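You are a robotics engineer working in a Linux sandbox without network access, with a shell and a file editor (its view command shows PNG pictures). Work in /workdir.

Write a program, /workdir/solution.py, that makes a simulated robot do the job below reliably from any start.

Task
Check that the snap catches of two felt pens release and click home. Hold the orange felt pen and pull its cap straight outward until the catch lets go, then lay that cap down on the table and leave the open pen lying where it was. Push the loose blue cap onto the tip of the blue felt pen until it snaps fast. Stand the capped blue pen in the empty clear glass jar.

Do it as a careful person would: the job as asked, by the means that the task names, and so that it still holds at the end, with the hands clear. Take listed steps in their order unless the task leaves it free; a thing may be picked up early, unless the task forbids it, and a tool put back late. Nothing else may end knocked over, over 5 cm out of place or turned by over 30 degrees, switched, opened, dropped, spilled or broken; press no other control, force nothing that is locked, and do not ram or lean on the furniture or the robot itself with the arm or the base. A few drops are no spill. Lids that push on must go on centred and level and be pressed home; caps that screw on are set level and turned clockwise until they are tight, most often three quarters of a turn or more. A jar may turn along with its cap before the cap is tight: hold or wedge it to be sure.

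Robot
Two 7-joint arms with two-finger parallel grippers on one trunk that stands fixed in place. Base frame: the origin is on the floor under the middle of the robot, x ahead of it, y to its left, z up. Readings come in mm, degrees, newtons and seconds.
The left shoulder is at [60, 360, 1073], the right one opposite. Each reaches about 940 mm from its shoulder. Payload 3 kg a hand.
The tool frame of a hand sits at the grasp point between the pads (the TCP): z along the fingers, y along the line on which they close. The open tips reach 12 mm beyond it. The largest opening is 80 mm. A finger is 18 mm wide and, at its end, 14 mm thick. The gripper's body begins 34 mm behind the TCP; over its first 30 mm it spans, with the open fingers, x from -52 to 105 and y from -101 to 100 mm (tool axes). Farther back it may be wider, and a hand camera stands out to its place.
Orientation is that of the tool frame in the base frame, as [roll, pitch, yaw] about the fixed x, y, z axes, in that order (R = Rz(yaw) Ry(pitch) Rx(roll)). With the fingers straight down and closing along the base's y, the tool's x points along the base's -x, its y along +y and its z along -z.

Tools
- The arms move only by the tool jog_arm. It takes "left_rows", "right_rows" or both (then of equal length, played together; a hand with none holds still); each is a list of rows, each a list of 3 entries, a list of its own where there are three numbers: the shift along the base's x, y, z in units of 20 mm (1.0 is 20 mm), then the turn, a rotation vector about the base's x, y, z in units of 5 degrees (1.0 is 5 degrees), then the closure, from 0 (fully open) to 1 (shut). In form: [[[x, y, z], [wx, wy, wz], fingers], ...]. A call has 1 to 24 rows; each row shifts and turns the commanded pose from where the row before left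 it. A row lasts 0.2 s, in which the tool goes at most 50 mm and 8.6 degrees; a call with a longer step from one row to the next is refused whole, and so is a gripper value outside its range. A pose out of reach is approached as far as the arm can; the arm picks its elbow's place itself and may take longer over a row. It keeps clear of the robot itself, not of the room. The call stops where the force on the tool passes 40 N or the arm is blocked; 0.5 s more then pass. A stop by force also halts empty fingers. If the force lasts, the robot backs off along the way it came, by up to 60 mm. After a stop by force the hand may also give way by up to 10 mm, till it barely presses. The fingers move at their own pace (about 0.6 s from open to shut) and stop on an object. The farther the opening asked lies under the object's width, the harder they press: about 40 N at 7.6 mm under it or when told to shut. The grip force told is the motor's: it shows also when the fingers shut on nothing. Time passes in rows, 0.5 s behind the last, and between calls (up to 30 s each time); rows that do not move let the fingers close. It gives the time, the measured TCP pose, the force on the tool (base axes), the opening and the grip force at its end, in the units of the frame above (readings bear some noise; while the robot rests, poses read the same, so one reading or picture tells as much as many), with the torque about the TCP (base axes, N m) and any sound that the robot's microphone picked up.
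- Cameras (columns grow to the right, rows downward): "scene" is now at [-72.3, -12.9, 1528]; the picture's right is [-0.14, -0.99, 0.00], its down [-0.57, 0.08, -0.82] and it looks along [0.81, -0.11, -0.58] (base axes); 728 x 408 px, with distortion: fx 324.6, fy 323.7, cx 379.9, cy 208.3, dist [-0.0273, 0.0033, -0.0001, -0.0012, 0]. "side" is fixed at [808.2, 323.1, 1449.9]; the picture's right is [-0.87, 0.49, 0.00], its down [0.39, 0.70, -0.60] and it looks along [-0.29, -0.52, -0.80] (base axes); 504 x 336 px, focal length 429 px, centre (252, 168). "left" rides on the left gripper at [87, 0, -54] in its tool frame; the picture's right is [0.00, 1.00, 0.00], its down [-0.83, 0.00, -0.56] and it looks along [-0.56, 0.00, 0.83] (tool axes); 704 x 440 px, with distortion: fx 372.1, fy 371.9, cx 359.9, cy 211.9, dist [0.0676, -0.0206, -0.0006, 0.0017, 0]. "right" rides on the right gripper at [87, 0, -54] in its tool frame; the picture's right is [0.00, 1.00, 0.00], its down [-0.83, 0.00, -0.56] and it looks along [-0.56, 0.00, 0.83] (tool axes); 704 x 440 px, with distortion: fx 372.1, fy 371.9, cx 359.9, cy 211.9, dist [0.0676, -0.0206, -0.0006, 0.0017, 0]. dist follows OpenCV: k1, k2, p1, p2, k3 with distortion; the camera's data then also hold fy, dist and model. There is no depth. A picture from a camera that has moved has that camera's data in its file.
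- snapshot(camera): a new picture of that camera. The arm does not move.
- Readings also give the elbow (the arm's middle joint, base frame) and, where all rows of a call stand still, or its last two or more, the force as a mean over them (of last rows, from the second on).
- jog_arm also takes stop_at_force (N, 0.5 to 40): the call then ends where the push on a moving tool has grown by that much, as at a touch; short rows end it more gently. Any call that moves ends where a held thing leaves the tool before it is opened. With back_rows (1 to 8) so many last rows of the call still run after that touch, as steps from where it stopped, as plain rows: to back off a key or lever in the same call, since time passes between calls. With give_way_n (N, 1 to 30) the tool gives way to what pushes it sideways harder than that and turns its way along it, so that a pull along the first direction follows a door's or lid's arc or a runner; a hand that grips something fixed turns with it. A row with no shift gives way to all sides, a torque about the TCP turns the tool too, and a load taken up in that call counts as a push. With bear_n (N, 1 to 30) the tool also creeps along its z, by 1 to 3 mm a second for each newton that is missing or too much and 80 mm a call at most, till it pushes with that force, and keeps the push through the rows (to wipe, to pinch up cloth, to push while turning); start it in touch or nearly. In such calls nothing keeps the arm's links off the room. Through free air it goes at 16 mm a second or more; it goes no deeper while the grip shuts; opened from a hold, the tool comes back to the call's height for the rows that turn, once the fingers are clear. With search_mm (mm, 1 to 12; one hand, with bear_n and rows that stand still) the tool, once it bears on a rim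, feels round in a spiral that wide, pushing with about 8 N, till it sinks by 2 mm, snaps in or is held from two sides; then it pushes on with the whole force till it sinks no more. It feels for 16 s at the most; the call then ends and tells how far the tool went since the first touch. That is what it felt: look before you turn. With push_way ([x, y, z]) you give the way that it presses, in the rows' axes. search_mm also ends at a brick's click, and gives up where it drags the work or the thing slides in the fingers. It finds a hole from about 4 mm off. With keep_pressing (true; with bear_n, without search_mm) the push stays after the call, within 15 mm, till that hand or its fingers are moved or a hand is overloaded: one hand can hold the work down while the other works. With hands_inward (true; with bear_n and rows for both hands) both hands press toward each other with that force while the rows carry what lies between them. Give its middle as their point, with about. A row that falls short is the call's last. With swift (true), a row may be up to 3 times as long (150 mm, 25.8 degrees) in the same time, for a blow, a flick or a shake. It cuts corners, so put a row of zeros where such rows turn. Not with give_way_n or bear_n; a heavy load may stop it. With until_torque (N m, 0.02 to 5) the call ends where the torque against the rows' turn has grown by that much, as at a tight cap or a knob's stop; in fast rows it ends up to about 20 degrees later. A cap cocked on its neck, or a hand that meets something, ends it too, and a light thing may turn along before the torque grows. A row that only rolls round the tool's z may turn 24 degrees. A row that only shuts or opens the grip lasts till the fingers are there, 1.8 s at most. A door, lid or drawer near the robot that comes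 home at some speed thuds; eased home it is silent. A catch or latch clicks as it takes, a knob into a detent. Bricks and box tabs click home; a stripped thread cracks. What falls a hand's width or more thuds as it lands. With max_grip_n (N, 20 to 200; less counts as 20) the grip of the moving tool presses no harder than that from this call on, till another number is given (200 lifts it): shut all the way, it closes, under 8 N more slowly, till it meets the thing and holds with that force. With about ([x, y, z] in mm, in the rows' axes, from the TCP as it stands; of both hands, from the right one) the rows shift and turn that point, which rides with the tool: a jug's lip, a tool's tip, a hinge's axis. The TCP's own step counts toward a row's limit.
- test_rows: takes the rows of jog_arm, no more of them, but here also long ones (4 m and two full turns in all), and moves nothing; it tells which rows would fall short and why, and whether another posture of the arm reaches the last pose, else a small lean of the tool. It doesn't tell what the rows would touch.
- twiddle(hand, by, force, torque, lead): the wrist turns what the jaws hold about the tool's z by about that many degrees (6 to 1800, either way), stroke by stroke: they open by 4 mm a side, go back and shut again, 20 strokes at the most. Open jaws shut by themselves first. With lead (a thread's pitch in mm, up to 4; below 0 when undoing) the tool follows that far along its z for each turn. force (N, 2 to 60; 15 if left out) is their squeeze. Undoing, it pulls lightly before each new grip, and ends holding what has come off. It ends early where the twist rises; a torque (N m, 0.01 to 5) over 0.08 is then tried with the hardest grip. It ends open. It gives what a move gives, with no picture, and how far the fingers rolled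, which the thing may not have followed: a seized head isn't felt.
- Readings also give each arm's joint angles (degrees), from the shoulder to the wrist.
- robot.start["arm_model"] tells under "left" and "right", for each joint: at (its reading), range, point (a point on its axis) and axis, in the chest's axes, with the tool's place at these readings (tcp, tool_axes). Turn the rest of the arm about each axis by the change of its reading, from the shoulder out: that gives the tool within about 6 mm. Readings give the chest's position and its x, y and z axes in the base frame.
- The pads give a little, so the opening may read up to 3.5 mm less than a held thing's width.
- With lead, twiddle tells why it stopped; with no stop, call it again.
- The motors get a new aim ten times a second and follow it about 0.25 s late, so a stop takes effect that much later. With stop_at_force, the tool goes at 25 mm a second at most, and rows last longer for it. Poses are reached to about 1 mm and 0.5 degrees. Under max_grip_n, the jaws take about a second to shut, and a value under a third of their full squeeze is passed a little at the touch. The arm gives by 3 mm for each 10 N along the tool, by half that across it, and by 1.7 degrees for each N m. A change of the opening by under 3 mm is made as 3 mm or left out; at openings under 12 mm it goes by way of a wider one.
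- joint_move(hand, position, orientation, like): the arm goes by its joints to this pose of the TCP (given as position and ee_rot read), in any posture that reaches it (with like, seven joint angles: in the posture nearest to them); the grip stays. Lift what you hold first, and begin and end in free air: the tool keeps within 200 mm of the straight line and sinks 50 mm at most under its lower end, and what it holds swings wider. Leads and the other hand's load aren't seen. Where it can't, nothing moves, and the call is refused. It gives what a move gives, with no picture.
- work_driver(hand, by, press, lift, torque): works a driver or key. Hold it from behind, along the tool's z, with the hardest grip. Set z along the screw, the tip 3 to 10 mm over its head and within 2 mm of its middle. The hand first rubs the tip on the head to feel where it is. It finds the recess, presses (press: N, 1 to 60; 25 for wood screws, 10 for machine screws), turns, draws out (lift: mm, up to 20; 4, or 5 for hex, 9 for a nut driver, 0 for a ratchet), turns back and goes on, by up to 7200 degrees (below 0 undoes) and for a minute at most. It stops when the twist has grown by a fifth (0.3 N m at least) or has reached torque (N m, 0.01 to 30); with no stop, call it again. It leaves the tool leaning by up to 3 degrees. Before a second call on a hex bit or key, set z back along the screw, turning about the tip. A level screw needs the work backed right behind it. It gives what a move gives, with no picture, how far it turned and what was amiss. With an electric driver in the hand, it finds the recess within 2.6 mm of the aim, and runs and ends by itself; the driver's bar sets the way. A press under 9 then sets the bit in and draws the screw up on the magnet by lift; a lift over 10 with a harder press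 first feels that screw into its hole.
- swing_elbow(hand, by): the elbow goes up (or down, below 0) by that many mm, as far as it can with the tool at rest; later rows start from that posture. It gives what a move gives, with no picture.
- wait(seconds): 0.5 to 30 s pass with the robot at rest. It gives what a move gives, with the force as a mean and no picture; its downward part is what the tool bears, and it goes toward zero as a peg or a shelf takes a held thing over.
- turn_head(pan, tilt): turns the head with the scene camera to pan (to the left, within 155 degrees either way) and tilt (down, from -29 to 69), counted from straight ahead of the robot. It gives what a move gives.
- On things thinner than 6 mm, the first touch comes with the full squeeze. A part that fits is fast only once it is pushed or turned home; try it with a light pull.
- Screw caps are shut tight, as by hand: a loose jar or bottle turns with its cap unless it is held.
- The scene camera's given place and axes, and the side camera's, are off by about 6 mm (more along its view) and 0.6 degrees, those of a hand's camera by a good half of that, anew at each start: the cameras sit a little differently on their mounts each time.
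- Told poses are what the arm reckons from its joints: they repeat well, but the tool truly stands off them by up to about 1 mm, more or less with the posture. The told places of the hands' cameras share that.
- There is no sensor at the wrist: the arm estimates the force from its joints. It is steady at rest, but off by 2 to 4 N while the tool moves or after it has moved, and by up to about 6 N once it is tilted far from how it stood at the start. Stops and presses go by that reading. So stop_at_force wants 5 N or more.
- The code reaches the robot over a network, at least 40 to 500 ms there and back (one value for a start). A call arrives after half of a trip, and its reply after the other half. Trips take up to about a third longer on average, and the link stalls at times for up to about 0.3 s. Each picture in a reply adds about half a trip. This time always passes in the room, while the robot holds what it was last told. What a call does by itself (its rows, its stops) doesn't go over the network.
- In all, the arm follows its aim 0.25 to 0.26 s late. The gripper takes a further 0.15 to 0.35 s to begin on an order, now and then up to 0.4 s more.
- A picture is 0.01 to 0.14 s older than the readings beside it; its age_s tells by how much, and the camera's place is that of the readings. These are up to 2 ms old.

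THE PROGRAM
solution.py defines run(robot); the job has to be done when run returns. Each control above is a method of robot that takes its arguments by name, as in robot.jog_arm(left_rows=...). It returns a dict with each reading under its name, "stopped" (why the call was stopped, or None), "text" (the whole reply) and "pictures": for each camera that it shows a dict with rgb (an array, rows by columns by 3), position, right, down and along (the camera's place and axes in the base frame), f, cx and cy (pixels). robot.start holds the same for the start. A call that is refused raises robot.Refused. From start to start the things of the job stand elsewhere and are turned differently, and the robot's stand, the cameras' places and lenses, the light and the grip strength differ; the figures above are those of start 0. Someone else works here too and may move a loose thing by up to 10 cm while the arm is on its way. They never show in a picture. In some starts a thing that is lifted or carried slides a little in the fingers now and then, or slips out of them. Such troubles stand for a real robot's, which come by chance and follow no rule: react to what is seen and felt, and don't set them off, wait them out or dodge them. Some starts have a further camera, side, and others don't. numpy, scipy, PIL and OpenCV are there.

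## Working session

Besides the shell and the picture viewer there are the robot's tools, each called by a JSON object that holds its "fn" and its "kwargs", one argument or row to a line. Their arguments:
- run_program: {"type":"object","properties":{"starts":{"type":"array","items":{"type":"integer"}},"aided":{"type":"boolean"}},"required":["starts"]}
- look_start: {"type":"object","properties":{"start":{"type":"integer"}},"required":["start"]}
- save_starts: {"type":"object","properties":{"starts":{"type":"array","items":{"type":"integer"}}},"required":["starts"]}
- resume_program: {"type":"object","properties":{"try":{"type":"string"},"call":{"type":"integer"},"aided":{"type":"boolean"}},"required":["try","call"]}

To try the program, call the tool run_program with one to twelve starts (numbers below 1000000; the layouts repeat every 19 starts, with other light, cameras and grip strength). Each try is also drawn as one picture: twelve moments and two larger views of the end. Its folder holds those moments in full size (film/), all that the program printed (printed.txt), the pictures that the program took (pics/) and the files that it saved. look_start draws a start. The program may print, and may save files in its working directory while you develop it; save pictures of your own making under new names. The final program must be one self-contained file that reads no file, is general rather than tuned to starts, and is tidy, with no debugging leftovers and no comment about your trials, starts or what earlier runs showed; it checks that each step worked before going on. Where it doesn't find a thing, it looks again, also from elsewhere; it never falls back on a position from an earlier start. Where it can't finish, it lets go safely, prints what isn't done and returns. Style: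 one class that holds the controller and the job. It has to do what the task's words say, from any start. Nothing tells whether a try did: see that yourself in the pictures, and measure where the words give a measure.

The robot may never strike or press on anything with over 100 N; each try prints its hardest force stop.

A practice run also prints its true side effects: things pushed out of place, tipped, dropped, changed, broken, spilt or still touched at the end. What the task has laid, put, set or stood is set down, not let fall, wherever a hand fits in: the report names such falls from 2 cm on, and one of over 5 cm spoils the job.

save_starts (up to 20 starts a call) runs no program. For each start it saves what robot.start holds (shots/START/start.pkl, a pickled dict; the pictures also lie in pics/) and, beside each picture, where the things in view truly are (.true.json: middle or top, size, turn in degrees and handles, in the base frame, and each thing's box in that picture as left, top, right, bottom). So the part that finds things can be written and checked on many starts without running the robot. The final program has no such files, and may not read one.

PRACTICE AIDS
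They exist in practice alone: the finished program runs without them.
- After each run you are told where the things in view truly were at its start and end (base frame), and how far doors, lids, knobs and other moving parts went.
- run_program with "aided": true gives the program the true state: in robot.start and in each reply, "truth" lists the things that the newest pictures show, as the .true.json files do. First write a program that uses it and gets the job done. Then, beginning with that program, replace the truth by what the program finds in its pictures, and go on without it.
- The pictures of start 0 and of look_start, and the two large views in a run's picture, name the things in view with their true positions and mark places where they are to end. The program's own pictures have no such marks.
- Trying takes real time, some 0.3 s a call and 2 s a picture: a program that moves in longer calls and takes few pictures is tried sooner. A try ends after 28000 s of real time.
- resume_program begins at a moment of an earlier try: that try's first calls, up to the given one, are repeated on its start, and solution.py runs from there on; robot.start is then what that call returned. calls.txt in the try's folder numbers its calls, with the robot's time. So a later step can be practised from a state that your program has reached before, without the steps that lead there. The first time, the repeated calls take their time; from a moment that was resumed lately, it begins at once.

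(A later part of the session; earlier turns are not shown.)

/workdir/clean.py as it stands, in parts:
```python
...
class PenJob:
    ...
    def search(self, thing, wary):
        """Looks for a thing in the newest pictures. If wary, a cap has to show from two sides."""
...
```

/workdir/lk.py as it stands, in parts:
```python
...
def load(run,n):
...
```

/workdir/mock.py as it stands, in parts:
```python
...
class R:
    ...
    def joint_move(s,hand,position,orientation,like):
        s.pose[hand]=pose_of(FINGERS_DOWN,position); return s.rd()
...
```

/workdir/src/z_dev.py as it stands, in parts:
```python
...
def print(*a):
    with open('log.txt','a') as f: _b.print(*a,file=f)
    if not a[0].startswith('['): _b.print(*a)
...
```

```bash
cd /workdir; cat mock.py; cat summ.py; cat sub.py; ls runs | tail -30; cut -c1-230 runs/011_start21/log.txt | head -70
```

```text
import sys,pickle,json,glob,time,numpy as np
from types import SimpleNamespace as NS
exec(open('clean.py').read())
np.set_printoptions(suppress=True,linewidth=200)
def truth(s):
    T={}
    for f in glob.glob(f'shots/{s}/pics/*.true.json'):
        for t in json.load(open(f))['things']:
            if t['name']=='felt pen': T['orange pen' if t['centre'][1]>0 else 'blue pen']=np.array(t['centre'])
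            if 'top' in t: T['jar']=np.array(t['top'])-[0,0,4]
    T['blue cap']=T['blue pen']+[-16,70,-7]
    return T
class R:
    class Refused(Exception): pass
    def __init__(s,d):
        s.start=d; s.pose={h:pose_of(Rotation.from_euler('xyz',d[h+'_ee_rot'],degrees=True).as_matrix(),d[h+'_position']) for h in HANDS}
        s.op={h:80. for h in HANDS}; s.t=0; s.calls=0
    def rd(s,stopped=None):
        o={'stopped':stopped,'heard':'pop','clock':s.t,'text':''}
        for h in HANDS:
            o[h+'_position']=s.pose[h][:3,3].copy();o[h+'_ee_rot']=Rotation.from_matrix(s.pose[h][:3,:3]).as_euler('xyz',degrees=True);o[h+'_opening']=s.op[h];o[h+'_contact_force']=[0,0,0]
        return o
    def jog_arm(s,**k):
        s.calls+=1
        for h in HANDS:
            for sh,w,c in k.get(h+'_rows',[]):
                assert np.linalg.norm(sh)*20<=50 and np.linalg.norm(w)*5<=8.6
                s.pose[h]=pose_of(turn(np.array(w)*5,1)@s.pose[h][:3,:3],s.pose[h][:3,3]+np.array(sh)*20); s.op[h]=max(13,80*(1-c)); s.t+=.2
        s.t+=.8
        return s.rd('touch' if k.get('stop_at_force') and np.linalg.norm(sh)*20<1.3 else None)
    def joint_move(s,hand,position,orientation,like):
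        s.pose[hand]=pose_of(FINGERS_DOWN,position); return s.rd()
    def test_rows(s,**k):
        h=list(k)[0][:-5]; P=follow(s.pose[h],[np.r_[np.array(a)*20,np.array(b)*5] for a,b,c in k[h+'_rows']])
        d,b,r=s.job.wrist(h,P)
        return {'text':'every row is in reach' if d.max()<719 and np.abs(r).max()<163 else 'short'}
class M(PenJob):
    def look(s,h): return None
    def find_table(s):
        s.table=720.; s.middle=(s.T['orange pen']+s.T['blue pen'])/2-[0,0,7]
    def search(s,t,wary):
        if t.pose is None: t.pose=s.P[t.name]
        t.found=True; return True
    def confirm(s,h,t): pass
    def inspect_load(s,h,v=None): return 1
    def sight(s,h,v): return s.held_pose(OTHER[h])
    def raise_elbow(s,h): pass
    def regrip(s,*a): s.log.append('PASS'); return super().regrip(*a)
    def check_mouth(s,*a): pass
    def rating(s,*a): return 1
    def likeness(s,*a): return 1,1
    def is_there(s,*a): return True
    def free_spots(s,*a): s.views=[]; p,c=super().free_spots(*a); return p,c-20
    def press_home(s,h,seat): s.move(h,seat@s.load[h].hold); s.sounds='snap'
    def lower(s,h,pose):
        t=s.load[h]; s.move(h,pose@t.hold); t.pose,t.found=pose,True; s.let_go(h)
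    def hand_over(s,t,k,g=None):
        s.log.append('HANDOVER'); return super().hand_over(t,k,g)
    def travel(s,h,paths,costs,purpose):
        r=super().travel(h,paths,costs,purpose)
        if 'free' not in purpose:
            w=s.wrist(h,s.pose[h]); s.log.append(f'{h[0]}:{costs[r]:.0f}')
            if V: print('  ',h,purpose,f'cost {costs[r]:.1f} (min {costs.min():.1f})',s.pose[h][:3,3].round(),'z',s.pose[h][:3,2].round(2),'x',s.pose[h][:3,0].round(2),f'd {w[0]:.0f} bend {w[1]:.0f} q7 {w[2]-45:.0f}')
        return r
V=False
def setup(s,rng=None):
    d=pickle.load(open(f'shots/{s}/start.pkl','rb')); r=R(d); j=M(r); r.job=j; j.T=T=truth(s); j.log=[]
    j.P={n:lying(T[n]-[31.7,0,0],180) if 'pen' in n else pose_of(position=T[n]) for n in T}
    return j
if __name__=='__main__':
    V='v' in sys.argv
    for s in [int(a) for a in sys.argv[1:] if a.isdigit()]:
        j=setup(s); t=time.time(); j.run(); print(s,' '.join(j.log),f'sim {j.robot.t:.0f}s calls {j.robot.calls} cpu {time.time()-t:.0f}s',flush=True)
import sys,glob,re
for run in sorted(sum((glob.glob(f'runs/{a}') for a in sys.argv[1:]),[]),key=lambda r:(r[:8],int(r.split('start')[1]))):
    try: L=open(run+'/log.txt').read().splitlines()
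    except: continue
    ev=[l.split('>> ')[1].split()[0] for l in L if '>> ' in l]
    F=[max(abs(float(x)) for x in re.findall(r'-?\d+\.\d+',l.split('shift')[1])[1:]) for l in L if '   shift' in l]
    print(run[5:],'L',int(run.split('start')[1])%19,'tests',sum('   test' in l for l in L),{k:ev.count(k) for k in ('regrip','hand_over','unload','disentangle') if k in ev},'maxF',max(F or [0]),'cpu',re.findall(r'cpu *(\d+)',' '.join(L))[-1])
def sub(f,a,b):
    f='src/'+{'a':'a_head','b':'b_init','c':'c_see','d':'d_move','e':'e_hands','f':'f_job','z':'z_dev'}[f]+'.py' if len(f)==1 else f
    s=open(f).read(); assert s.count(a)==1,(f,a[:80],s.count(a)); open(f,'w').write(s.replace(a,b))
def between(f,a,b,new):
    """replace from the start of a up to (not including) b"""
    f='src/'+{'a':'a_head','b':'b_init','c':'c_see','d':'d_move','e':'e_hands','f':'f_job','z':'z_dev'}[f]+'.py'
    s=open(f).read(); assert s.count(a)==1,(a,s.count(a)); i=s.index(a); k=s.index(b,i+1) if b else len(s)
    open(f,'w').write(s[:i]+new+s[k:])
009_start4
009_start5
009_start6
009_start7
009_start8
009_start9
010_start1
010_start10
010_start12
010_start13
010_start14
010_start15
010_start16
010_start17
010_start18
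010_start4
010_start8
010_start9
011_start13
011_start16
011_start19
011_start20
011_start21
011_start22
011_start23
011_start24
011_start25
011_start26
011_start32
011_start35
[   0.0 #0 cpu    0] >> find_table
[   0.0 #4 cpu   24]    detect orange pen 0.28 at [839.5  22.8 871.7] ax [-0.44 -0.9   0.  ] err [ 523.5 -123.2  144.7] (felt pen tilt 89 own 90.0)
[   0.0 #4 cpu   27]    detect blue pen 0.4 at [ 884.2 -419.8  603. ] ax [0.7  0.71 0.  ] err [ 568.2 -269.8 -124. ] (felt pen tilt 90 own 90.0)
[  29.6 #6 cpu   27]    travel left to a free place cost 0.3 (min 0.3) [ 429.  170. 1058.] z [-0.42  0.   -0.91] x [-0.91 -0.    0.42] d 462 bend 125 q7 25 q [ 12  -8  10 127  10  84  19]
[  32.2 #10 cpu   28]    travel right to a free place cost 0.3 (min 0.3) [ 430. -170. 1059.] z [-0.42  0.   -0.91] x [-0.91  0.    0.42] d 462 bend 125 q7 25 q [ 13  -8   9 127  10  84  19]
[  32.2 #12 cpu   35]    detect orange pen 0.99 at [317.4 147.3 731.2] ax [-1.   -0.06  0.  ] err [1.4 1.3 4.2] (felt pen tilt 89 own 90.0)
[  32.2 #12 cpu   35] >> survey
[  41.4 #14 cpu   35]    travel left to a free place cost 4.8 (min 4.8) [272. 123. 970.] z [-0.    0.01 -1.  ] x [-1.   -0.01  0.  ] d 253 bend 100 q7 49 q [ 26 -36  26 166  20  49  34]
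[  43.7 #17 cpu   35]    travel right to a free place cost 4.2 (min 4.2) [ 193. -120. 1056.] z [ 0.01 -0.   -1.  ] x [-1.    0.   -0.01] d 266 bend 124 q7 61 q [ 32 -58  27 164  24  73  40]
[  43.7 #18 cpu   36]    detect jar 0.89 at [463.6  58.9 767.8] ax [-0. -0.  1.] err [-4.4 -5.1  5.3]
[  43.7 #18 cpu   36]    detect orange pen 1.0 at [317.2 144.7 728.8] ax [-1.   -0.04  0.  ] err [ 1.2 -1.3  1.8] (felt pen tilt 89 own 90.0)
[  43.7 #18 cpu   37]    detect blue pen 0.93 at [ 316.4 -149.6  727.9] ax [-1. -0.  0.] err [0.4 0.4 0.9] (felt pen tilt 90 own 90.0)
[  43.7 #18 cpu   37]    detect blue cap 1.0 at [299.6 -78.3 742.4] ax [0. 0. 1.] err [-0.4  1.7  3.4] (felt pen lid tilt 0 own 0.0)
[  43.7 #18 cpu   37] >> pull_cap_off
[  43.7 #18 cpu   37] >> pick left orange pen
[  50.0 #21 cpu   38]    travel left to the orange pen cost 3.6 (min 3.6) [350. 148. 832.] z [-0.17 -0.01 -0.98] x [-0.98 -0.05  0.17] d 302 bend 80 q7 34 q [ 14   3  21 158  11  28  28]
[  50.0 #22 cpu   38]    there True orange pen at [317.2 146.  727.2] ax [-1.   -0.05  0.  ] err [1.2 0.  0.2] (felt pen tilt 89 own 90.0) table 724.2
[  51.5 #24 cpu   38]    travel left to the orange pen cost 2.5 (min 2.5) [342. 148. 780.] z [-0.18 -0.01 -0.98] x [-0.98 -0.05  0.18] d 304 bend 71 q7 34 q [ 15  14  19 158   6  17  32]
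[  51.5 #25 cpu   38]    there True orange pen at [317.3 145.9 726.9] ax [-1.   -0.06  0.  ] err [ 1.3 -0.1 -0.1] (felt pen tilt 89 own 90.0) table 719.5
[  56.2 #28 cpu   38]    seized left 12.4 34.4 off [-0.9  0.3 -0.1 -0.2 -0.4 -0. ]
[  57.6 #30 cpu   38]    inspect left orange pen sup 0.95 change [ 0.1 -0.1 -1.6 -0.   1.   0.1] at [316.9 146.1 772.4] ax [-1.   -0.05  0.01] err [ 0.9 -0.9  0.4] (felt pen tilt 89 own 89.4)
[  57.6 #30 cpu   38] >> meet left
[  61.5 #32 cpu   39]    travel right to a free place cost 6.2 (min 6.2) [ 418. -366.  898.] z [-0.  0. -1.] x [-1.  0.  0.] d 272 bend 83 q7 -1 q [ -1 -13   0 164   0  30  -1]
[  66.2 #34 cpu   39]    travel left to meet the other cost 4.4 (min 4.4) [264. -78. 870.] z [ 0.64 -0.31 -0.7 ] x [0.57 0.81 0.16] d 313 bend 41 q7 -21 q [150  52 -80 153 -43 -18   4]
[  71.1 #37 cpu   39]    travel right to the orange pen cost 2.6 (min 2.6) [354. -49. 913.] z [-0.62  0.37 -0.69] x [-0.56 -0.82  0.07] d 402 bend 103 q7 -28 q [ 23   8   9 137  42  68 -50]
[  71.1 #38 cpu   39]    inspect left orange pen sup 0.95 change [ 0.  -0.   0.1  0.  -0.  -0. ] at [277.9 -67.6 865.8] ax [0.66 0.75 0.05] err [-0.1 -0.6 -0.2] (felt pen tilt 87 own 87.0)
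[  71.1 #39 cpu   40]    sight right [ 1.4  0.5  0.1 -0.   0.  -0.3] at [279.2 -67.  866. ] ax [0.67 0.74 0.05] err [ 1.2 -0.   0. ] (felt pen tilt 87 own 87.0)
[  73.1 #41 cpu   40]    sight right [ 1.8  0.9 -0.  -0.1  0.1 -0.2] at [279.5 -66.7 865.8] ax [0.67 0.74 0.05] err [ 1.5  0.3 -0.2] (felt pen tilt 87 own 87.1)
[  77.9 #44 cpu   40]    seized right 15.1 34.2 off [-0.4  0.1  0.3  0.1 -0.2  0.1]
[  77.9 #45 cpu   40]    stopped None heard pop
[  81.9 #45 cpu   40]    shift 40.0 [-0.1, -0.4, 1.6] [-2.5, 1.6, 0.1]
[  83.1 #46 cpu   40] >> put_down right
[  83.1 #47 cpu   41]    test ['left_rows'] left hand would fall short: row 2, 3, 4, 5, 6, 7 (row 2: joint 1, 6 at its end (1 is at the shoulder); short by 55.0 mm and 0.0 degrees; another posture of the arm reaches the last pose)
[  83.1 #48 cpu   41]    test ['left_rows'] left hand would fall short: row 2, 3, 4, 5, 6, 7, 8 (row 2: joint 1, 6 at its end (1 is at the shoulder); short by 116.0 mm and 0.0 degrees; another posture of the arm reaches the last p
[  83.1 #49 cpu   41]    test ['left_rows'] left hand would fall short: row 2, 3, 4, 5, 6, 7, 8 (row 2: joint 1, 6 at its end (1 is at the shoulder); short by 226.0 mm and 0.0 degrees; another posture of the arm reaches the last p
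[  83.1 #50 cpu   41]    test ['left_rows'] left hand would fall short: row 2, 3, 4, 5, 6 (row 2: joint 1, 6 at its end (1 is at the shoulder); short by 55.0 mm and 0.0 degrees; another posture of the arm reaches the last pose)
[  83.1 #51 cpu   41]    test ['left_rows'] left hand would fall short: row 2, 3, 4, 5, 6, 7 (row 2: joint 1, 6 at its end (1 is at the shoulder); short by 116.0 mm and 0.0 degrees; another posture of the arm reaches the last pose
[  83.1 #52 cpu   41]    test ['left_rows'] left hand would fall short: row 2, 3, 4, 5, 6, 7 (row 2: joint 1, 6 at its end (1 is at the shoulder); short by 226.0 mm and 0.0 degrees; another posture of the arm reaches the last pose
[  83.1 #53 cpu   41]    test ['left_rows'] left hand would fall short: row 2, 3, 4, 5, 6, 7, 8 (row 2: joint 1, 6 at its end (1 is at the shoulder); short by 55.0 mm and 0.0 degrees; another posture of the arm reaches the last po
[  83.1 #54 cpu   41]    test ['left_rows'] left hand would fall short: row 2, 3, 4, 5, 6, 7, 8, 9 (row 2: joint 1, 6 at its end (1 is at the shoulder); short by 116.0 mm and 0.0 degrees; another posture of the arm reaches the las
[  83.1 #55 cpu   41]    test ['left_rows'] left hand would fall short: row 2, 3, 4, 5, 6, 7, 8, 9 (row 2: joint 1, 6 at its end (1 is at the shoulder); short by 226.0 mm and 0.0 degrees; another posture of the arm reaches the las
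[  83.1 #56 cpu   41]    test ['left_rows'] left hand would fall short: row 3, 4, 5, 6, 7 (row 3: joint 1, 6 at its end (1 is at the shoulder); short by 44.0 mm and 15.0 degrees; another posture of the arm reaches the last pose)
[  83.1 #57 cpu   41]    test ['left_rows'] left hand would fall short: row 2, 3, 4, 5, 6, 7 (row 2: joint 1, 6 at its end (1 is at the shoulder); short by 55.0 mm and 0.0 degrees; another posture of the arm reaches the last pose)
[  83.1 #58 cpu   41]    test ['left_rows'] left hand would fall short: row 2, 3, 4, 5, 6, 7, 8 (row 2: joint 1, 6 at its end (1 is at the shoulder); short by 116.0 mm and 0.0 degrees; another posture of the arm reaches the last p
[  83.1 #59 cpu   41]    test ['left_rows'] left hand would fall short: row 3, 4, 5, 6, 7 (row 3: joint 1, 6 at its end (1 is at the shoulder); short by 79.0 mm and 20.0 degrees; another posture of the arm reaches the last pose)
[  83.1 #60 cpu   41]    test ['left_rows'] left hand would fall short: row 2, 3, 4, 5, 6, 7 (row 2: joint 1, 6 at its end (1 is at the shoulder); short by 55.0 mm and 0.0 degrees; another posture of the arm reaches the last pose)
[  83.1 #61 cpu   41]    test ['left_rows'] left hand would fall short: row 2, 3, 4, 5, 6, 7 (row 2: joint 1, 6 at its end (1 is at the shoulder); short by 116.0 mm and 0.0 degrees; another posture of the arm reaches the last pose
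[  83.1 #62 cpu   41]    test ['left_rows'] left hand would fall short: row 3, 4, 5, 6, 7, 8 (row 3: joint 1, 6 at its end (1 is at the shoulder); short by 26.0 mm and 10.0 degrees; another posture of the arm reaches the last pose
[  83.1 #63 cpu   41]    test ['left_rows'] left hand would fall short: row 2, 3, 4, 5, 6, 7, 8 (row 2: joint 1, 6 at its end (1 is at the shoulder); short by 55.0 mm and 0.0 degrees; another posture of the arm reaches the last po
[  83.1 #64 cpu   41]    test ['left_rows'] left hand would fall short: row 2, 3, 4, 5, 6, 7, 8 (row 2: joint 1, 6 at its end (1 is at the shoulder); short by 116.0 mm and 0.0 degrees; another posture of the arm reaches the last p
[  83.1 #65 cpu   41]    test ['left_rows'] left hand would fall short: row 3, 4, 5, 6, 7, 8 (row 3: joint 1, 6 at its end (1 is at the shoulder); short by 68.0 mm and 21.0 degrees; another posture of the arm reaches the last pose
[  83.1 #66 cpu   41]    test ['left_rows'] left hand would fall short: row 2, 3, 4, 5, 6, 7, 8 (row 2: joint 1, 6 at its end (1 is at the shoulder); short by 67.0 mm and 0.0 degrees; another posture of the arm reaches the last po
[  83.1 #67 cpu   41]    test ['left_rows'] left hand would fall short: row 2, 3, 4, 5, 6, 7, 8 (row 2: joint 1, 6 at its end (1 is at the shoulder); short by 151.0 mm and 0.0 degrees; another posture of the arm reaches the last p
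[  83.1 #68 cpu   41]    test ['left_rows'] left hand would fall short: row 3, 4, 5, 6, 7 (row 3: joint 1, 6 at its end (1 is at the shoulder); short by 104.0 mm and 26.0 degrees; another posture of the arm reaches the last pose)
[  83.1 #69 cpu   41]    test ['left_rows'] left hand would fall short: row 2, 3, 4, 5, 6, 7 (row 2: joint 1, 6 at its end (1 is at the shoulder); short by 67.0 mm and 0.0 degrees; another posture of the arm reaches the last pose)
[  83.1 #70 cpu   42]    test ['left_rows'] left hand would fall short: row 2, 3, 4, 5, 6, 7 (row 2: joint 1, 6 at its end (1 is at the shoulder); short by 151.0 mm and 0.0 degrees; another posture of the arm reaches the last pose
[  83.1 #71 cpu   42]    test ['left_rows'] left hand would fall short: row 3, 4, 5, 6, 7, 8, 9 (row 3: joint 1, 6 at its end (1 is at the shoulder); short by 45.0 mm and 16.0 degrees; another posture of the arm reaches the last p
[  83.1 #72 cpu   42]    test ['left_rows'] left hand would fall short: row 2, 3, 4, 5, 6, 7, 8, 9 (row 2: joint 1, 6 at its end (1 is at the shoulder); short by 67.0 mm and 0.0 degrees; another posture of the arm reaches the last
[  83.1 #73 cpu   42]    test ['left_rows'] left hand would fall short: row 2, 3, 4, 5, 6, 7, 8, 9 (row 2: joint 1, 6 at its end (1 is at the shoulder); short by 151.0 mm and 0.0 degrees; another posture of the arm reaches the las
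[  83.1 #74 cpu   42]    test ['left_rows'] left hand would fall short: row 3, 4, 5, 6, 7 (row 3: joint 1, 6 at its end (1 is at the shoulder); short by 64.0 mm and 18.0 degrees; another posture of the arm reaches the last pose)
[  83.1 #75 cpu   42]    test ['left_rows'] left hand would fall short: row 2, 3, 4, 5, 6, 7, 8 (row 2: joint 1, 6 at its end (1 is at the shoulder); short by 55.0 mm and 0.0 degrees; another posture of the arm reaches the last po
[  83.1 #76 cpu   42]    test ['left_rows'] left hand would fall short: row 2, 3, 4, 5, 6, 7, 8 (row 2: joint 1, 6 at its end (1 is at the shoulder); short by 116.0 mm and 0.0 degrees; another posture of the arm reaches the last p
Setback: the left hand found no way to a free place.
[  83.1 #76 cpu   42] >> recover
[  83.1 #76 cpu   42] >> disentangle left
[  83.1 #77 cpu   42]    test ['left_rows'] left hand would fall short: row 2, 3 (row 2: joint 1, 6 at its end (1 is at the shoulder); short by 244.0 mm and 0.0 degrees; no clear posture reaches the last pose from here; it does wi
[  83.1 #78 cpu   42]    test ['left_rows'] left hand would fall short: row 2, 3 (row 2: joint 1, 6 at its end (1 is at the shoulder); short by 253.0 mm and 0.0 degrees; no clear posture reaches the last pose from here; it does wi
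[  83.1 #79 cpu   42]    test ['left_rows'] left hand would fall short: row 2, 3, 4, 5 (row 2: joint 1, 6 at its end (1 is at the shoulder); short by 84.0 mm and 0.0 degrees; no clear posture reaches the last pose from here; it do
[  83.1 #80 cpu   42]    test ['left_rows'] left hand would fall short: row 2, 3 (row 2: joint 1, 6 at its end (1 is at the shoulder); short by 223.0 mm and 0.0 degrees; no clear posture reaches the last pose from here; it does wi
[  83.1 #81 cpu   42]    test ['left_rows'] left hand would fall short: row 2, 3 (row 2: joint 1, 6 at its end (1 is at the shoulder); short by 226.0 mm and 0.0 degrees; no clear posture reaches the last pose from here; it does wi
```

```bash
cd /workdir; python3 -c "
import pickle,numpy as np
np.set_printoptions(suppress=True,linewidth=200)
for s in (0,2,21):
    d=pickle.load(open(f'shots/{s}/start.pkl','rb'))
    print(s,{k:v for k,v in d.items() if k not in ('pictures','arm_model','text','truth')})
    if s==0:
      for h in ('left','right'):
        for k,v in d['arm_model'][h].items(): print(h,k,np.round(v,3).tolist() if not isinstance(v,str) else v)
"; grep -h "travel" runs/01[01]*/log.txt | awk '{print}' | wc -l
```

```text
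0 {'stopped': None, 'clock': 0.0, 'left_position': [526.6, 129.8, 967.6], 'left_ee_rot': [-180.0, 0.0, -180.0], 'left_contact_force': [0.0, 0.0, 0.0], 'left_ft_torque': [0.0, 0.0, 0.0], 'left_opening': 79.9, 'left_gripper_force': 0.0, 'left_joint angles': [21.0, 3.2, 5.3, 131.2, -0.4, 45.6, 26.5], 'left_elbow': [150.0, 317.1, 1384.0], 'right_position': [510.4, -223.7, 999.5], 'right_ee_rot': [180.0, 0.0, 180.0], 'right_contact_force': [0.0, 0.0, 0.0], 'right_ft_torque': [0.0, 0.0, 0.0], 'right_opening': 79.9, 'right_gripper_force': 0.1, 'right_joint angles': [11.1, -7.8, 5.7, 138.9, 1.0, 48.8, 16.1], 'right_elbow': [95.9, -345.1, 1396.9], 'chest position': [-0.2, -0.1, 1072.9], 'chest axes': [[1.0, -0.0002, 0.0], [0.0002, 1.0, 0.0], [0.0, 0.0, 1.0]], 'head pan, tilt': [-8.1, 35.3]}
left at [20.98, 3.18, 5.26, 131.18, -0.43, 45.64, 26.52]
left range [[-164.0, 164.0], [-99.0, 99.0], [-164.0, 164.0], [6.0, 174.0], [-164.0, 164.0], [-33.0, 179.0], [-209.0, 119.0]]
left point [[60.0, 360.0, 0.0], [60.0, 360.0, 0.0], [76.4, 353.7, 315.5], [150.3, 317.3, 310.9], [447.8, 169.4, 101.5], [447.8, 169.4, 101.5], [526.6, 130.1, -5.5]]
left axis [[0.0, 0.0, -1.0], [0.358, 0.934, 0.0], [-0.052, 0.02, -0.998], [0.442, 0.897, -0.005], [-0.64, 0.319, 0.699], [0.447, 0.895, 0.0], [-0.0, -0.0, 1.0]]
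660Traceback (most recent call last):
  File "<string>", line 9, in <module>
    for k,v in d['arm_model'][h].items(): print(h,k,np.round(v,3).tolist() if not isinstance(v,str) else v)
                                                    ~~~~~~~~^^^^^
    return _wrapfunc(a, 'round', decimals=decimals, out=out)
    return _wrapit(obj, method, *args, **kwds)
    result = getattr(arr, method)(*args, **kwds)
numpy._core._exceptions._UFuncOutputCastingError: Cannot cast ufunc 'multiply' output from dtype('float64') to dtype('bool') with casting rule 'same_kind'
```

```bash
cd /workdir; grep -v "   test" runs/011_start21/log.txt | sed -n '40,100p' | cut -c1-220; grep "   test" runs/011_start21/log.txt | sed -n '31,34p'
```

```text
[  93.4 #120 cpu   43] >> recover
[  93.4 #120 cpu   43] >> disentangle left
[ 100.3 #134 cpu   43]    travel left up from the table cost -2.0 (min -3.0) [ 258.  -77. 1000.] z [ 0.64 -0.31 -0.7 ] x [0.57 0.81 0.16] d 302 bend 58 q7 -37 q [ 137   14  -49  134  114  -33 -162]
[ 100.3 #134 cpu   43] >> survey
[ 100.3 #134 cpu   43] >> put_down right
Setback: the left hand found no way to a free place.
[ 100.3 #164 cpu   45] >> recover
[ 100.3 #164 cpu   45] >> disentangle left
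[ 107.4 #178 cpu   45]    travel left up from the table cost -2.0 (min -3.0) [258. -77. 998.] z [ 0.64 -0.31 -0.7 ] x [0.57 0.81 0.17] d 302 bend 58 q7 -37 q [ 137   14  -49  134  114  -33 -162]
[ 107.4 #178 cpu   45] >> unload left
[ 107.4 #178 cpu   45] >> put_down left
[ 110.8 #180 cpu   46]    travel right to a free place cost 5.7 (min 5.7) [ 418. -289.  809.] z [ 0.    0.01 -1.  ] x [-1.  0. -0.] d 282 bend 65 q7 11 q [ 24   7 -11 162   8  11   5]
Setback: the left hand found no way to set the orange pen down.
[ 110.8 #210 cpu   46] >> recover
[ 110.8 #210 cpu   46] >> disentangle left
[ 117.6 #226 cpu   46]    travel left up from the table cost -2.0 (min -3.0) [ 258.  -77. 1000.] z [ 0.64 -0.31 -0.7 ] x [0.57 0.81 0.16] d 302 bend 58 q7 -37 q [ 137   14  -49  134  114  -33 -162]
[ 117.6 #226 cpu   46] >> survey
[ 117.6 #226 cpu   46] >> put_down right
[ 123.0 #228 cpu   47]    travel left to a free place cost 6.0 (min 6.0) [418. 333. 810.] z [ 0.01  0.   -1.  ] x [-1.    0.   -0.01] d 275 bend 65 q7 4 q [ 144  -33 -129  136  129  -33 -124]
[ 130.4 #231 cpu   47]    travel right to set the orange cap down cost 2.8 (min 2.8) [313.  42. 781.] z [ 0.15  0.09 -0.98] x [0.85 0.49 0.18] d 371 bend 53 q7 -147 q [  48   24    4  142  -46    7 -113]
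[ 130.4 #232 cpu   47]    inspect right orange cap sup 1.00 change [ 0.5  0.1  0.4 -0.   0.5  0.1] at [317.7  45.5 773.1] ax [-0.87 -0.49 -0.01] err [-0.3 -1.5  0.1] (felt pen lid tilt 90 own 90.6)
[ 131.5 #233 cpu   47] >> lower right
[ 133.3 #235 cpu   47]    stopped stopped in row 9 (right hand): the force on the tool changed by as much as was asked; the commanded pose now lies on the row's line, as far along as the tool got heard None
[ 135.6 #235 cpu   47]    let go right [312.9  43.2 736.6] [-0.9, 0.2, 0.2] [334.5  55.6 728. ]
[ 138.4 #238 cpu   47]    there True orange cap at [318.9  43.6 728. ] ax [-0.87 -0.5   0.  ] err [-0.1 -1.4  0. ] (felt pen lid tilt 90 own 90.0) table 719.2
[ 138.4 #238 cpu   47] >> put_down left
[ 146.1 #241 cpu   47]    travel right to a free place cost 3.3 (min 3.3) [ 358. -142.  898.] z [-0. -0. -1.] x [-1.    0.01  0.  ] d 284 bend 82 q7 36 q [ 36 -11   1 161   0  30  36]
Setback: the left hand found no way to set the orange pen down.
[ 146.1 #271 cpu   47] >> recover
[ 146.1 #271 cpu   47]    let go right [ 358.5 -142.3  897.6] [0.0, 1.0, -0.3] 
[ 151.0 #272 cpu   47] >> disentangle left
[ 152.1 #304 cpu   47] >> survey
[ 157.1 #306 cpu   47]    travel right to a free place cost 4.4 (min 4.4) [ 279. -121.  972.] z [ 0.01 -0.01 -1.  ] x [-1.   -0.   -0.01] d 259 bend 100 q7 48 q [ 40 -32   8 166   5  47  44]
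[ 157.1 #307 cpu   48]    detect jar 1.0 at [466.7  60.  765.6] ax [-0. -0.  1.] err [-1.3 -4.   3.1]
[ 157.1 #307 cpu   48]    detect blue pen 1.0 at [ 317.4 -151.4  726.6] ax [-1.    0.01 -0.  ] err [ 1.4 -1.4 -0.4] (felt pen tilt 90 own 90.0)
[ 157.1 #307 cpu   48]    detect blue cap 1.0 at [301.6 -81.  738.7] ax [-0. -0.  1.] err [ 1.6 -1.  -0.3] (felt pen lid tilt 0 own 0.0)
[ 159.8 #309 cpu   48]    travel right to a free place cost 1.1 (min 1.1) [243.  48. 994.] z [-0. -0. -1.] x [-1.  0.  0.] d 382 bend 95 q7 66 q [ 44 -12  22 143   6  48  61]
[ 159.8 #310 cpu   49]    detect blue cap 1.0 at [301.6 -81.  738.7] ax [-0. -0.  1.] err [ 1.6 -1.  -0.3] (felt pen lid tilt 0 own 0.0)
[ 159.8 #310 cpu   49] >> put_down left
[ 162.6 #312 cpu   49]    travel right to a free place cost 3.3 (min 3.3) [ 357. -144.  899.] z [-0.    0.01 -1.  ] x [-1. -0.  0.] d 281 bend 82 q7 36 q [ 34 -12   2 162   2  30  34]
Setback: the left hand found no way to set the orange pen down.
[ 162.6 #342 cpu   49] >> recover
[ 162.6 #342 cpu   49]    let go right [ 357.  -143.7  899.3] [-1.6, -0.1, -1.2] 
[ 167.3 #343 cpu   49] >> disentangle left
[ 168.5 #375 cpu   49] >> survey
[ 173.5 #377 cpu   49]    travel right to a free place cost 4.3 (min 4.3) [ 280. -116.  964.] z [ 0. -0. -1.] x [-1. -0. -0.] d 260 bend 98 q7 48 q [ 40 -30   9 166   6  45  44]
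[ 173.5 #378 cpu   50]    detect jar 1.0 at [466.1  59.6 766.1] ax [-0. -0.  1.] err [-1.9 -4.4  3.6]
[ 173.5 #378 cpu   50]    detect blue pen 1.0 at [ 317.1 -151.5  726.9] ax [-1.    0.01 -0.  ] err [ 1.1 -1.5 -0.1] (felt pen tilt 90 own 90.0)
[ 173.5 #378 cpu   50]    detect blue cap 1.0 at [301.4 -81.2 738.8] ax [-0. -0.  1.] err [ 1.4 -1.2 -0.2] (felt pen lid tilt 0 own 0.0)
[ 176.3 #380 cpu   50]    travel right to a free place cost 1.6 (min 1.6) [ 252.   71. 1008.] z [-0.01 -0.   -1.  ] x [-1.    0.    0.01] d 411 bend 96 q7 66 q [ 43  -9  22 138   4  51  63]
[ 176.3 #381 cpu   51]    detect blue cap 1.0 at [301.4 -81.2 738.8] ax [-0. -0.  1.] err [ 1.4 -1.2 -0.2] (felt pen lid tilt 0 own 0.0)
[ 176.3 #381 cpu   51] >> put_down left
[ 179.0 #383 cpu   51]    travel right to a free place cost 3.3 (min 3.3) [ 357. -143.  899.] z [-0.    0.01 -1.  ] x [-1. -0.  0.] d 281 bend 82 q7 36 q [ 31 -12   6 162   3  30  34]
Setback: the left hand found no way to set the orange pen down.
[ 179.0 #413 cpu   51] >> give_up
[ 179.0 #413 cpu   51] >> recover
[ 179.0 #413 cpu   51]    let go right [ 356.9 -143.   899.2] [-1.3, 1.3, -0.2] 
[ 183.9 #414 cpu   51] >> disentangle left
[ 185.0 #446 cpu   51] >> unload left
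[ 185.0 #446 cpu   51] >> put_down left
[ 190.5 #448 cpu   52]    travel right to a free place cost 6.0 (min 6.0) [ 418. -310.  900.] z [ 0. -0. -1.] x [-1. -0. -0.] d 275 bend 83 q7 8 q [ 20 -13 -13 163  -6  30  12]
[  83.1 #77 cpu   42]    test ['left_rows'] left hand would fall short: row 2, 3 (row 2: joint 1, 6 at its end (1 is at the shoulder); short by 244.0 mm and 0.0 degrees; no clear posture reaches the last pose from here; it does with the tool turned by [9.0, 12.0, 2.0] degrees about the base axes)
[  83.1 #78 cpu   42]    test ['left_rows'] left hand would fall short: row 2, 3 (row 2: joint 1, 6 at its end (1 is at the shoulder); short by 253.0 mm and 0.0 degrees; no clear posture reaches the last pose from here; it does with the tool turned by [9.0, 12.0, 2.0] degrees about the base axes)
[  83.1 #79 cpu   42]    test ['left_rows'] left hand would fall short: row 2, 3, 4, 5 (row 2: joint 1, 6 at its end (1 is at the shoulder); short by 84.0 mm and 0.0 degrees; no clear posture reaches the last pose from here; it does with the tool turned by [9.0, 12.0, 2.0] degrees about the base axes)
[  83.1 #80 cpu   42]    test ['left_rows'] left hand would fall short: row 2, 3 (row 2: joint 1, 6 at its end (1 is at the shoulder); short by 223.0 mm and 0.0 degrees; no clear posture reaches the last pose from here; it does with the tool turned by [9.0, 12.0, 2.0] degrees about the base axes)
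```

```bash
cd /workdir; cat > post.py <<'E'
import re,glob,sys,numpy as np
np.set_printoptions(suppress=True,linewidth=200)
rows=[]
for f in sorted(sum((glob.glob(f'runs/{a}/log.txt') for a in sys.argv[1:]),[])):
    for l in open(f):
        if '   travel' not in l: continue
        v=[np.array(x.split(),float) for x in re.findall(r'\[([-\d\. ]+)\]',l.split('travel')[1])]
        if len(v)<4: continue
        p,z,x,q=v; hand=l.split('travel ')[1].split()[0]
        w=p-207*z
        margin=min(164-abs(q[0]),99-abs(q[1]),164-abs(q[2]),174-q[3],164-abs(q[4]),q[5]+33,179-q[5])
        rows.append((f[5:-8],hand,l.split('travel ')[1].split(' cost')[0],w,q,margin,re.search(r'd (\d+) bend (\d+)',l).groups(),z))
print(len(rows))
for r in rows:
    q=r[4]
    if abs(q[0])>75 or abs(q[2])>60 or r[5]<8 or r[3][0]<190 or abs(q[4])>110:
        print(r[0],r[2][:30].ljust(30),'wrist',r[3].round(),'z',r[7],'q',q.astype(int),r[6])
E
python3 post.py '010*' '011*' | grep -v start21 | cut -c1-200 | head -90; python3 post.py 011_start21 | head -8
```

```text
660
010_start1 right to the orange pen        wrist [ 643. -264.  979.] z [ 0.14  0.92 -0.37] q [ -48   79   72  116   -4   15 -112] ('516', '63')
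010_start1 left to the blue pen           wrist [ 625.  190. 1051.] z [ 0.21 -0.71 -0.67] q [-42  70  68 112 -54  18 -88] ('511', '51')
010_start1 left to set the blue pen down  wrist [ 773.  279. 1155.] z [-0.17 -0.3  -0.94] q [-37  61  68  81 -36  76 -92] ('637', '92')
010_start10 left to the blue pen           wrist [ 548.  234. 1075.] z [ 0.34 -0.59 -0.73] q [-36  33  63 130  47   1  28] ('428', '45')
010_start10 left to set the blue pen down  wrist [ 687.  113. 1167.] z [-0.02 -0.01 -1.  ] q [ -26   46   61   94  -42   67 -105] ('593', '86')
010_start12 left to the blue pen           wrist [ 488.  116. 1048.] z [ 0.2  -0.64 -0.74] q [ 14  33   7 114 -99 -29 -35] ('420', '41')
010_start12 left to set the blue pen down  wrist [ 624.   75. 1036.] z [ 0.6  -0.72 -0.36] q [ -21   86   74   79 -127    8   46] ('596', '17')
010_start12 left to set the blue pen down  wrist [ 688.  107. 1030.] z [ 0.32 -0.88 -0.34] q [-17  72  68  89  22   5 -93] ('613', '40')
010_start12 left to a free place           wrist [ 566.  134. 1177.] z [ 0. -0. -1.] q [ 90  21 -68 123  26  51   7] ('477', '88')
010_start12 left to a free place           wrist [ 568.  145. 1184.] z [ 0. -0. -1.] q [ 92  22 -72 123  27  53   4] ('476', '89')
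010_start13 right to the orange pen        wrist [ 575. -278.  982.] z [ 0.14  0.93 -0.35] q [ -55   73   75  130   16   10 -130] ('448', '63')
010_start13 left to set the blue pen down  wrist [ 732.  113. 1152.] z [-0.13 -0.33 -0.93] q [-24  62  69  82 -38  67 -68] ('632', '84')
010_start13 left to a free place           wrist [ 544.  120. 1181.] z [ 0.01 -0.   -1.  ] q [-37  13  65 126 -16  49  38] ('466', '89')
010_start14 left to the blue pen           wrist [ 623.  206. 1053.] z [ 0.1  -0.77 -0.63] q [ -46   72   72  116  -40   22 -108] ('503', '60')
010_start17 left to the blue pen           wrist [ 562.  248. 1045.] z [ 0.13 -0.79 -0.6 ] q [-57  71  72 130 -47  15 -98] ('433', '59')
010_start4 left to the blue pen           wrist [ 575.  193. 1052.] z [ 0.2  -0.73 -0.65] q [-45  64  67 123 -52  10 -90] ('464', '50')
010_start8 right to the orange pen        wrist [ 549. -206.  967.] z [ 0.2   0.91 -0.35] q [-46  80  70 130 -12  -5 -89] ('450', '50')
010_start8 left to the blue pen           wrist [ 608.  152. 1058.] z [ 0.15 -0.7  -0.7 ] q [-37  65  67 114 -46  16 -78] ('508', '52')
010_start9 left to the blue pen           wrist [ 533.  175. 1079.] z [ 0.26 -0.66 -0.7 ] q [-43  53  65 127 -62   5 -74] ('433', '46')
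011_start13 left to the blue pen           wrist [ 577.  190. 1050.] z [ 0.2  -0.75 -0.63] q [ -40   55   66  126  -17    4 -113] ('468', '50')
011_start16 left to the blue pen           wrist [ 623.  129. 1071.] z [ 0.16 -0.71 -0.69] q [ -28   56   62  111  -22   12 -103] ('530', '51')
011_start19 left to the blue pen           wrist [ 588.  218. 1047.] z [ 0.07 -0.81 -0.58] q [ -49   66   72  126  -25   14 -121] ('464', '61')
011_start20 left to the blue pen           wrist [ 616.  195. 1059.] z [ 0.24 -0.73 -0.63] q [ -38   57   64  118  -18    6 -102] ('502', '49')
011_start23 left to the blue pen           wrist [779. 286. 995.] z [-0.25 -0.87 -0.43] q [ -33   72   62   81    8   61 -129] ('640', '91')
011_start25 left to the blue pen           wrist [ 639.  173. 1069.] z [ 0.13 -0.74 -0.66] q [ -35   59   66  112  -17   17 -105] ('528', '57')
011_start26 left to the blue pen           wrist [ 731.  203. 1061.] z [-0.28 -0.74 -0.61] q [ -34   64   66   94   -4   54 -124] ('601', '87')
011_start32 left to meet the other         wrist [539. 241. 919.] z [ 0.35 -0.86 -0.36] q [-48  84  65 129 -16 -14  95] ('451', '43')
011_start32 left to the blue pen           wrist [ 577.  161. 1059.] z [ 0.18 -0.71 -0.68] q [-44  74  72 117 -72  21 -74] ('476', '49')
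011_start32 left to set the blue pen down  wrist [ 730.  115. 1154.] z [-0.12 -0.34 -0.93] q [-26  66  74  82 -44  69 -66] ('630', '83')
011_start32 left to a free place           wrist [ 552.  131. 1194.] z [ 0. -0. -1.] q [-50  21  78 125 -26  54  44] ('470', '90')
011_start35 left to the blue pen           wrist [ 645.  147. 1063.] z [ 0.04 -0.77 -0.63] q [ -32   60   66  110   -9   21 -121] ('540', '61')
24
011_start21 left to meet the other         wrist [ 132.  -14. 1015.] z [ 0.64 -0.31 -0.7 ] q [150  52 -80 153 -43 -18   4] ('313', '41')
011_start21 left up from the table         wrist [ 126.  -13. 1145.] z [ 0.64 -0.31 -0.7 ] q [ 137   14  -49  134  114  -33 -163] ('302', '58')
011_start21 left up from the table         wrist [ 126.  -13. 1145.] z [ 0.64 -0.31 -0.7 ] q [ 137   14  -49  134  114  -33 -162] ('302', '58')
011_start21 left up from the table         wrist [ 126.  -13. 1143.] z [ 0.64 -0.31 -0.7 ] q [ 137   14  -49  134  114  -33 -162] ('302', '58')
011_start21 left up from the table         wrist [ 126.  -13. 1145.] z [ 0.64 -0.31 -0.7 ] q [ 137   14  -49  134  114  -33 -162] ('302', '58')
011_start21 left to a free place           wrist [ 416.  333. 1017.] z [ 0.01  0.   -1.  ] q [ 144  -33 -129  136  129  -33 -124] ('275', '65')
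```

```bash
cd /workdir; python3 -c "
import pickle,numpy as np
for s in list(range(0,19))+[21,40,59]:
    d=pickle.load(open(f'shots/{s}/start.pkl','rb'))
    print(s,d['left_position'],d['right_position'],d['left_ee_rot'],d['chest position'],np.round(d['left_joint angles']),list(d['pictures']))
print(d['arm_model']['left'].keys(), d['arm_model'].keys())
"; sed -n '130,140p' runs/011_start21/calls.txt | cut -c1-250
```

```text
0 [526.6, 129.8, 967.6] [510.4, -223.7, 999.5] [-180.0, 0.0, -180.0] [-0.2, -0.1, 1072.9] [ 21.   3.   5. 131.  -0.  46.  26.] ['scene', 'right', 'left', 'side']
1 [584.7, 277.8, 946.6] [667.4, -188.4, 957.4] [-180.0, 0.0, -180.0] [-0.1, -0.1, 1072.8] [  4.   7.   4. 130.  -1.  43.  10.] ['scene', 'right', 'left', 'side']
2 [522.9, 314.1, 1001.7] [520.5, -219.8, 969.2] [-180.0, -0.1, -180.0] [0.0, -0.1, 1072.9] [  1.  -9.   4. 140.   1.  49.   5.] ['scene', 'right', 'left', 'side']
3 [603.9, 203.1, 993.2] [533.1, -371.3, 1038.0] [-180.0, 0.0, 180.0] [0.1, -0.2, 1073.2] [ 11.   8.   5. 120.  -1.  52.  17.] ['scene', 'right', 'left', 'side']
4 [532.6, 234.1, 938.2] [598.7, -314.7, 1029.1] [180.0, 0.1, -179.9] [0.0, -0.0, 1072.9] [ 10.   2.   5. 138.  -0.  40.  15.] ['scene', 'right', 'left', 'side']
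5 [601.7, 229.4, 997.7] [608.7, -212.3, 1030.0] [-180.0, 0.0, -180.0] [-0.1, 0.0, 1073.1] [  8.   6.   6. 122.  -1.  52.  14.] ['scene', 'right', 'left', 'side']
6 [619.0, 315.6, 998.2] [489.1, -169.5, 964.7] [-180.0, 0.0, -180.0] [-0.0, -0.2, 1073.0] [  5.   7.  -1. 121.   0.  52.   4.] ['scene', 'right', 'left', 'side']
7 [518.9, 150.9, 972.5] [540.1, -297.1, 947.5] [-180.0, 0.1, 179.9] [0.0, -0.1, 1073.1] [ 20.   0.   5. 134.   0.  46.  24.] ['scene', 'right', 'left', 'side']
8 [519.4, 279.5, 1002.2] [638.0, -255.3, 1005.6] [180.0, 0.0, -179.9] [-0.0, -0.0, 1073.1] [  6.  -9.   4. 140.   1.  49.   9.] ['scene', 'right', 'left', 'side']
9 [499.3, 230.2, 1000.7] [498.7, -234.1, 1016.0] [179.9, -0.2, 179.6] [-0.0, 0.0, 1073.0] [ 11. -10.   5. 141.   1.  49.  15.] ['scene', 'right', 'left', 'side']
10 [568.3, 252.6, 999.8] [525.1, -210.9, 959.0] [180.0, 0.0, 180.0] [-0.1, -0.1, 1073.1] [  7.   0.   5. 130.   0.  50.  12.] ['scene', 'right', 'left', 'side']
11 [509.4, 264.3, 968.1] [659.6, -228.8, 990.8] [180.0, -0.1, -180.0] [0.1, -0.1, 1073.3] [  7.  -6.   5. 143.   1.  44.  11.] ['scene', 'right', 'left', 'side']
12 [507.5, 173.6, 978.3] [550.0, -267.5, 949.6] [-179.9, 0.0, 179.8] [-0.1, 0.0, 1072.9] [ 16.  -4.   7. 138.   1.  46.  22.] ['scene', 'right', 'left', 'side']
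13 [542.4, 260.3, 967.8] [592.5, -215.0, 1029.5] [180.0, 0.0, -180.0] [-0.1, 0.1, 1073.2] [  9.  -1.   3. 137.   0.  44.  12.] ['scene', 'right', 'left', 'side']
14 [610.7, 285.3, 971.1] [582.0, -290.1, 1031.3] [-179.9, -0.1, -180.0] [0.0, 0.1, 1073.1] [  5.   8.   3. 124.  -0.  48.   8.] ['scene', 'right', 'left', 'side']
15 [638.6, 166.5, 978.8] [530.8, -266.5, 1009.4] [180.0, 0.0, -180.0] [-0.1, -0.0, 1072.9] [ 14.  16.   5. 111.  -2.  53.  20.] ['scene', 'right', 'left', 'side']
16 [558.4, 259.8, 937.9] [632.4, -280.2, 988.3] [180.0, 0.0, 180.0] [-0.0, 0.1, 1073.0] [  7.   4.   5. 135.  -1.  41.  12.] ['scene', 'right', 'left', 'side']
17 [557.8, 143.4, 1044.0] [507.5, -220.3, 938.8] [180.0, 0.0, -180.0] [0.2, -0.2, 1072.8] [ 18.   1.   5. 122.  -0.  58.  24.] ['scene', 'right', 'left', 'side']
18 [541.3, 232.9, 962.6] [652.9, -144.1, 1013.6] [180.0, 0.1, -180.0] [0.1, 0.0, 1073.0] [  9.   0.   6. 136.   0.  44.  15.] ['scene', 'right', 'left', 'side']
21 [520.4, 283.4, 983.8] [654.5, -211.6, 1018.7] [-180.0, 0.1, 180.0] [0.1, -0.2, 1072.9] [  6.  -7.   4. 141.   1.  46.   9.] ['scene', 'right', 'left', 'side']
40 [485.6, 232.4, 988.4] [540.3, -255.5, 1000.5] [180.0, 0.0, 179.9] [-0.0, 0.1, 1073.0] [ 10. -11.   6. 144.   2.  47.  15.] ['scene', 'right', 'left', 'side']
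59 [495.1, 297.9, 985.4] [636.5, -223.8, 941.9] [-180.0, 0.0, 179.9] [-0.1, -0.0, 1073.0] [  4. -12.   5. 145.   1.  46.   7.] ['scene', 'right', 'left', 'side']
dict_keys(['at', 'range', 'point', 'axis', 'slides', 'tcp', 'tool_axes']) dict_keys(['left', 'right'])
130 99.1 s test_rows
131 99.3 s test_rows
132 99.4 s test_rows
133 99.5 s test_rows
134 100.3 s jog_arm
135 101.1 s test_rows
136 101.3 s test_rows
137 101.4 s test_rows
138 101.5 s test_rows
139 101.7 s test_rows
140 101.8 s test_rows
```

```bash
cd /workdir; cat > solution.py <<'E'
import numpy as np
def run(robot):
    s=robot.start
    print({k:s[k] for k in s if 'position' in k or 'joint' in k or 'elbow' in k})
    like=[6,-7,4,141,1,46,9]
    for pos,lk in (([256,220,1000],like),([256,220,1000],None),([400,250,1000],like),([520,280,1000],like),([520,280,1000],None)):
        try:
            kw=dict(like=lk) if lk else {}
            r=robot.joint_move(hand='left',position=pos,orientation=[180,0,180],**kw)
            print('OK',pos,lk,r['stopped'],r['left_position'],r['left_joint angles'])
            break
        except robot.Refused as e:
            print('refused',pos,lk,e)
E
grep -n "" runs/011_start21/calls.txt | sed -n '44,48p'
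```

```text
44:44 77.9 s jog_arm
45:45 81.9 s jog_arm
46:46 83.1 s jog_arm
47:47 83.9 s test_rows
48:48 84.0 s test_rows
```

{"fn": "resume_program", "kwargs": {
  "try": "011_start21",
  "call": 134
}}

```text
start 21: the program ran to its end; ended at 101 s after 5 calls; force stops 0; side effects: felt pen was pushed out of place; felt pen is still touched; felt pen/cap is still touched; picture: runs/012_start21/film.png
truly, at the start (base frame, mm): felt pen middle [316.0, 146.0, 727.0], turned -90.0 degrees; felt pen middle [316.0, -150.0, 727.0], turned -90.0 degrees; water jar top [468.0, 64.0, 724.0], turned -171.0 degrees; rechargeable cell middle [635.0, -239.0, 768.0], turned -90.0 degrees; scratch art board middle [542.0, 340.0, 721.0], turned -90.0 degrees; glue gun trigger middle [675.0, -26.0, 812.0], slid to -0.0 (shut 0.0, open 8.0); wooden stylus middle [602.0, 340.0, 724.0], turned -90.0 degrees; blank plywood gift tag middle [530.0, 168.0, 721.0], turned -90.0 degrees; clay slug middle [670.0, 300.0, 735.0], turned -90.0 degrees; glue stick lid middle [742.0, 324.0, 796.0], turned -147.0 degrees; clay slug middle [670.0, 248.0, 735.0], turned -90.0 degrees; ink pad middle [622.0, 168.0, 726.0], turned -90.0 degrees; glue gun middle [675.0, -7.0, 796.0], turned -90.0 degrees; wooden disc middle [646.0, -152.0, 722.0], turned -90.0 degrees; spin art machine turntable middle [635.0, -365.0, 758.0], turned to 0.0 degrees (shut 0.0, open 360.0); rubber stamp middle [690.0, 196.0, 752.0], turned -90.0 degrees
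truly, at the end (base frame, mm): felt pen middle [273.0, -68.0, 995.0], turned -37.0 degrees; felt pen middle [316.0, -150.0, 727.0], turned -90.0 degrees; water jar top [468.0, 64.0, 724.0], turned -171.0 degrees; felt pen lid middle [353.0, 17.0, 871.0], turned -37.0 degrees; water jar middle [468.0, 64.0, 762.0], turned -171.0 degrees; felt pen lid middle [300.0, -80.0, 739.0], turned -90.0 degrees; craft stick frame middle [570.0, 0.0, 722.0], turned -90.0 degrees; blank plywood gift tag middle [530.0, 168.0, 721.0], turned -90.0 degrees; wooden disc middle [546.0, -152.0, 722.0], turned -90.0 degrees; glue gun trigger middle [675.0, -26.0, 812.0], slid to -0.0 (shut 0.0, open 8.0); glue gun middle [675.0, -7.0, 796.0], turned -90.0 degrees; ink pad middle [622.0, 168.0, 726.0], turned -90.0 degrees; glue gun on-off key middle [675.0, -29.0, 753.0], slid to -0.0 (shut 0.0, open 4.0); wooden disc middle [646.0, -152.0, 722.0], turned -90.0 degrees; rubber stamp middle [690.0, 136.0, 752.0], turned -90.0 degrees; rechargeable cell middle [635.0, -239.0, 768.0], turned -90.0 degrees
truly, parts that move: glue gun trigger slides from 0 (shut) to 8 (open) mm: -0 at the start, -0 to -0 on the way, -0 at the end; spin art machine turntable turns from 0 (shut) to 360 (open) degrees: 0 at the start, 0 to 0 on the way, 0 at the end; glue gun on-off key slides from 0 (shut) to 4 (open) mm: -0 at the start, -0 to -0 on the way, -0 at the end; spin art machine red paint pump slides from 0 (shut) to 4 (open) mm: -0 at the start, -0 to -0 on the way, -0 at the end; spin art machine blue paint pump slides from 0 (shut) to 4 (open) mm: -0 at the start, -0 to -0 on the way, -0 at the end; spin art machine paint arm turns from 0 (shut) to 90 (open) degrees: 0 at the start, 0 to 0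 on the way, 0 at the end; spin art machine on-off key slides from 0 (shut) to 4 (open) mm: -0 at the start, -0 to -0 on the way, -0 at the end
{'left_position': [257.8, -77.1, 999.6], 'left_joint angles': [137.1, 13.9, -49.4, 134.1, 114.1, -32.8, -162.5], 'left_elbow': [9.1, 227.1, 1367.1], 'right_position': [361.1, 16.7, 877.4], 'right_joint angles': [26.3, 18.6, 12.1, 128.6, 45.0, 62.0, -47.6], 'right_elbow': [211.0, -266.0, 1347.1], "left joints allow a turn about the tool's z of": [40.0, -320.0], 'chest position': [0.1, -0.2, 1072.9]}
refused [256, 220, 1000] [6, -7, 4, 141, 1, 46, 9] it found no way there; nothing moved
refused [256, 220, 1000] None it found no way there; nothing moved
refused [400, 250, 1000] [6, -7, 4, 141, 1, 46, 9] it found no way there; nothing moved
refused [520, 280, 1000] [6, -7, 4, 141, 1, 46, 9] it found no way there; nothing moved
refused [520, 280, 1000] None it found no way there; nothing moved
```

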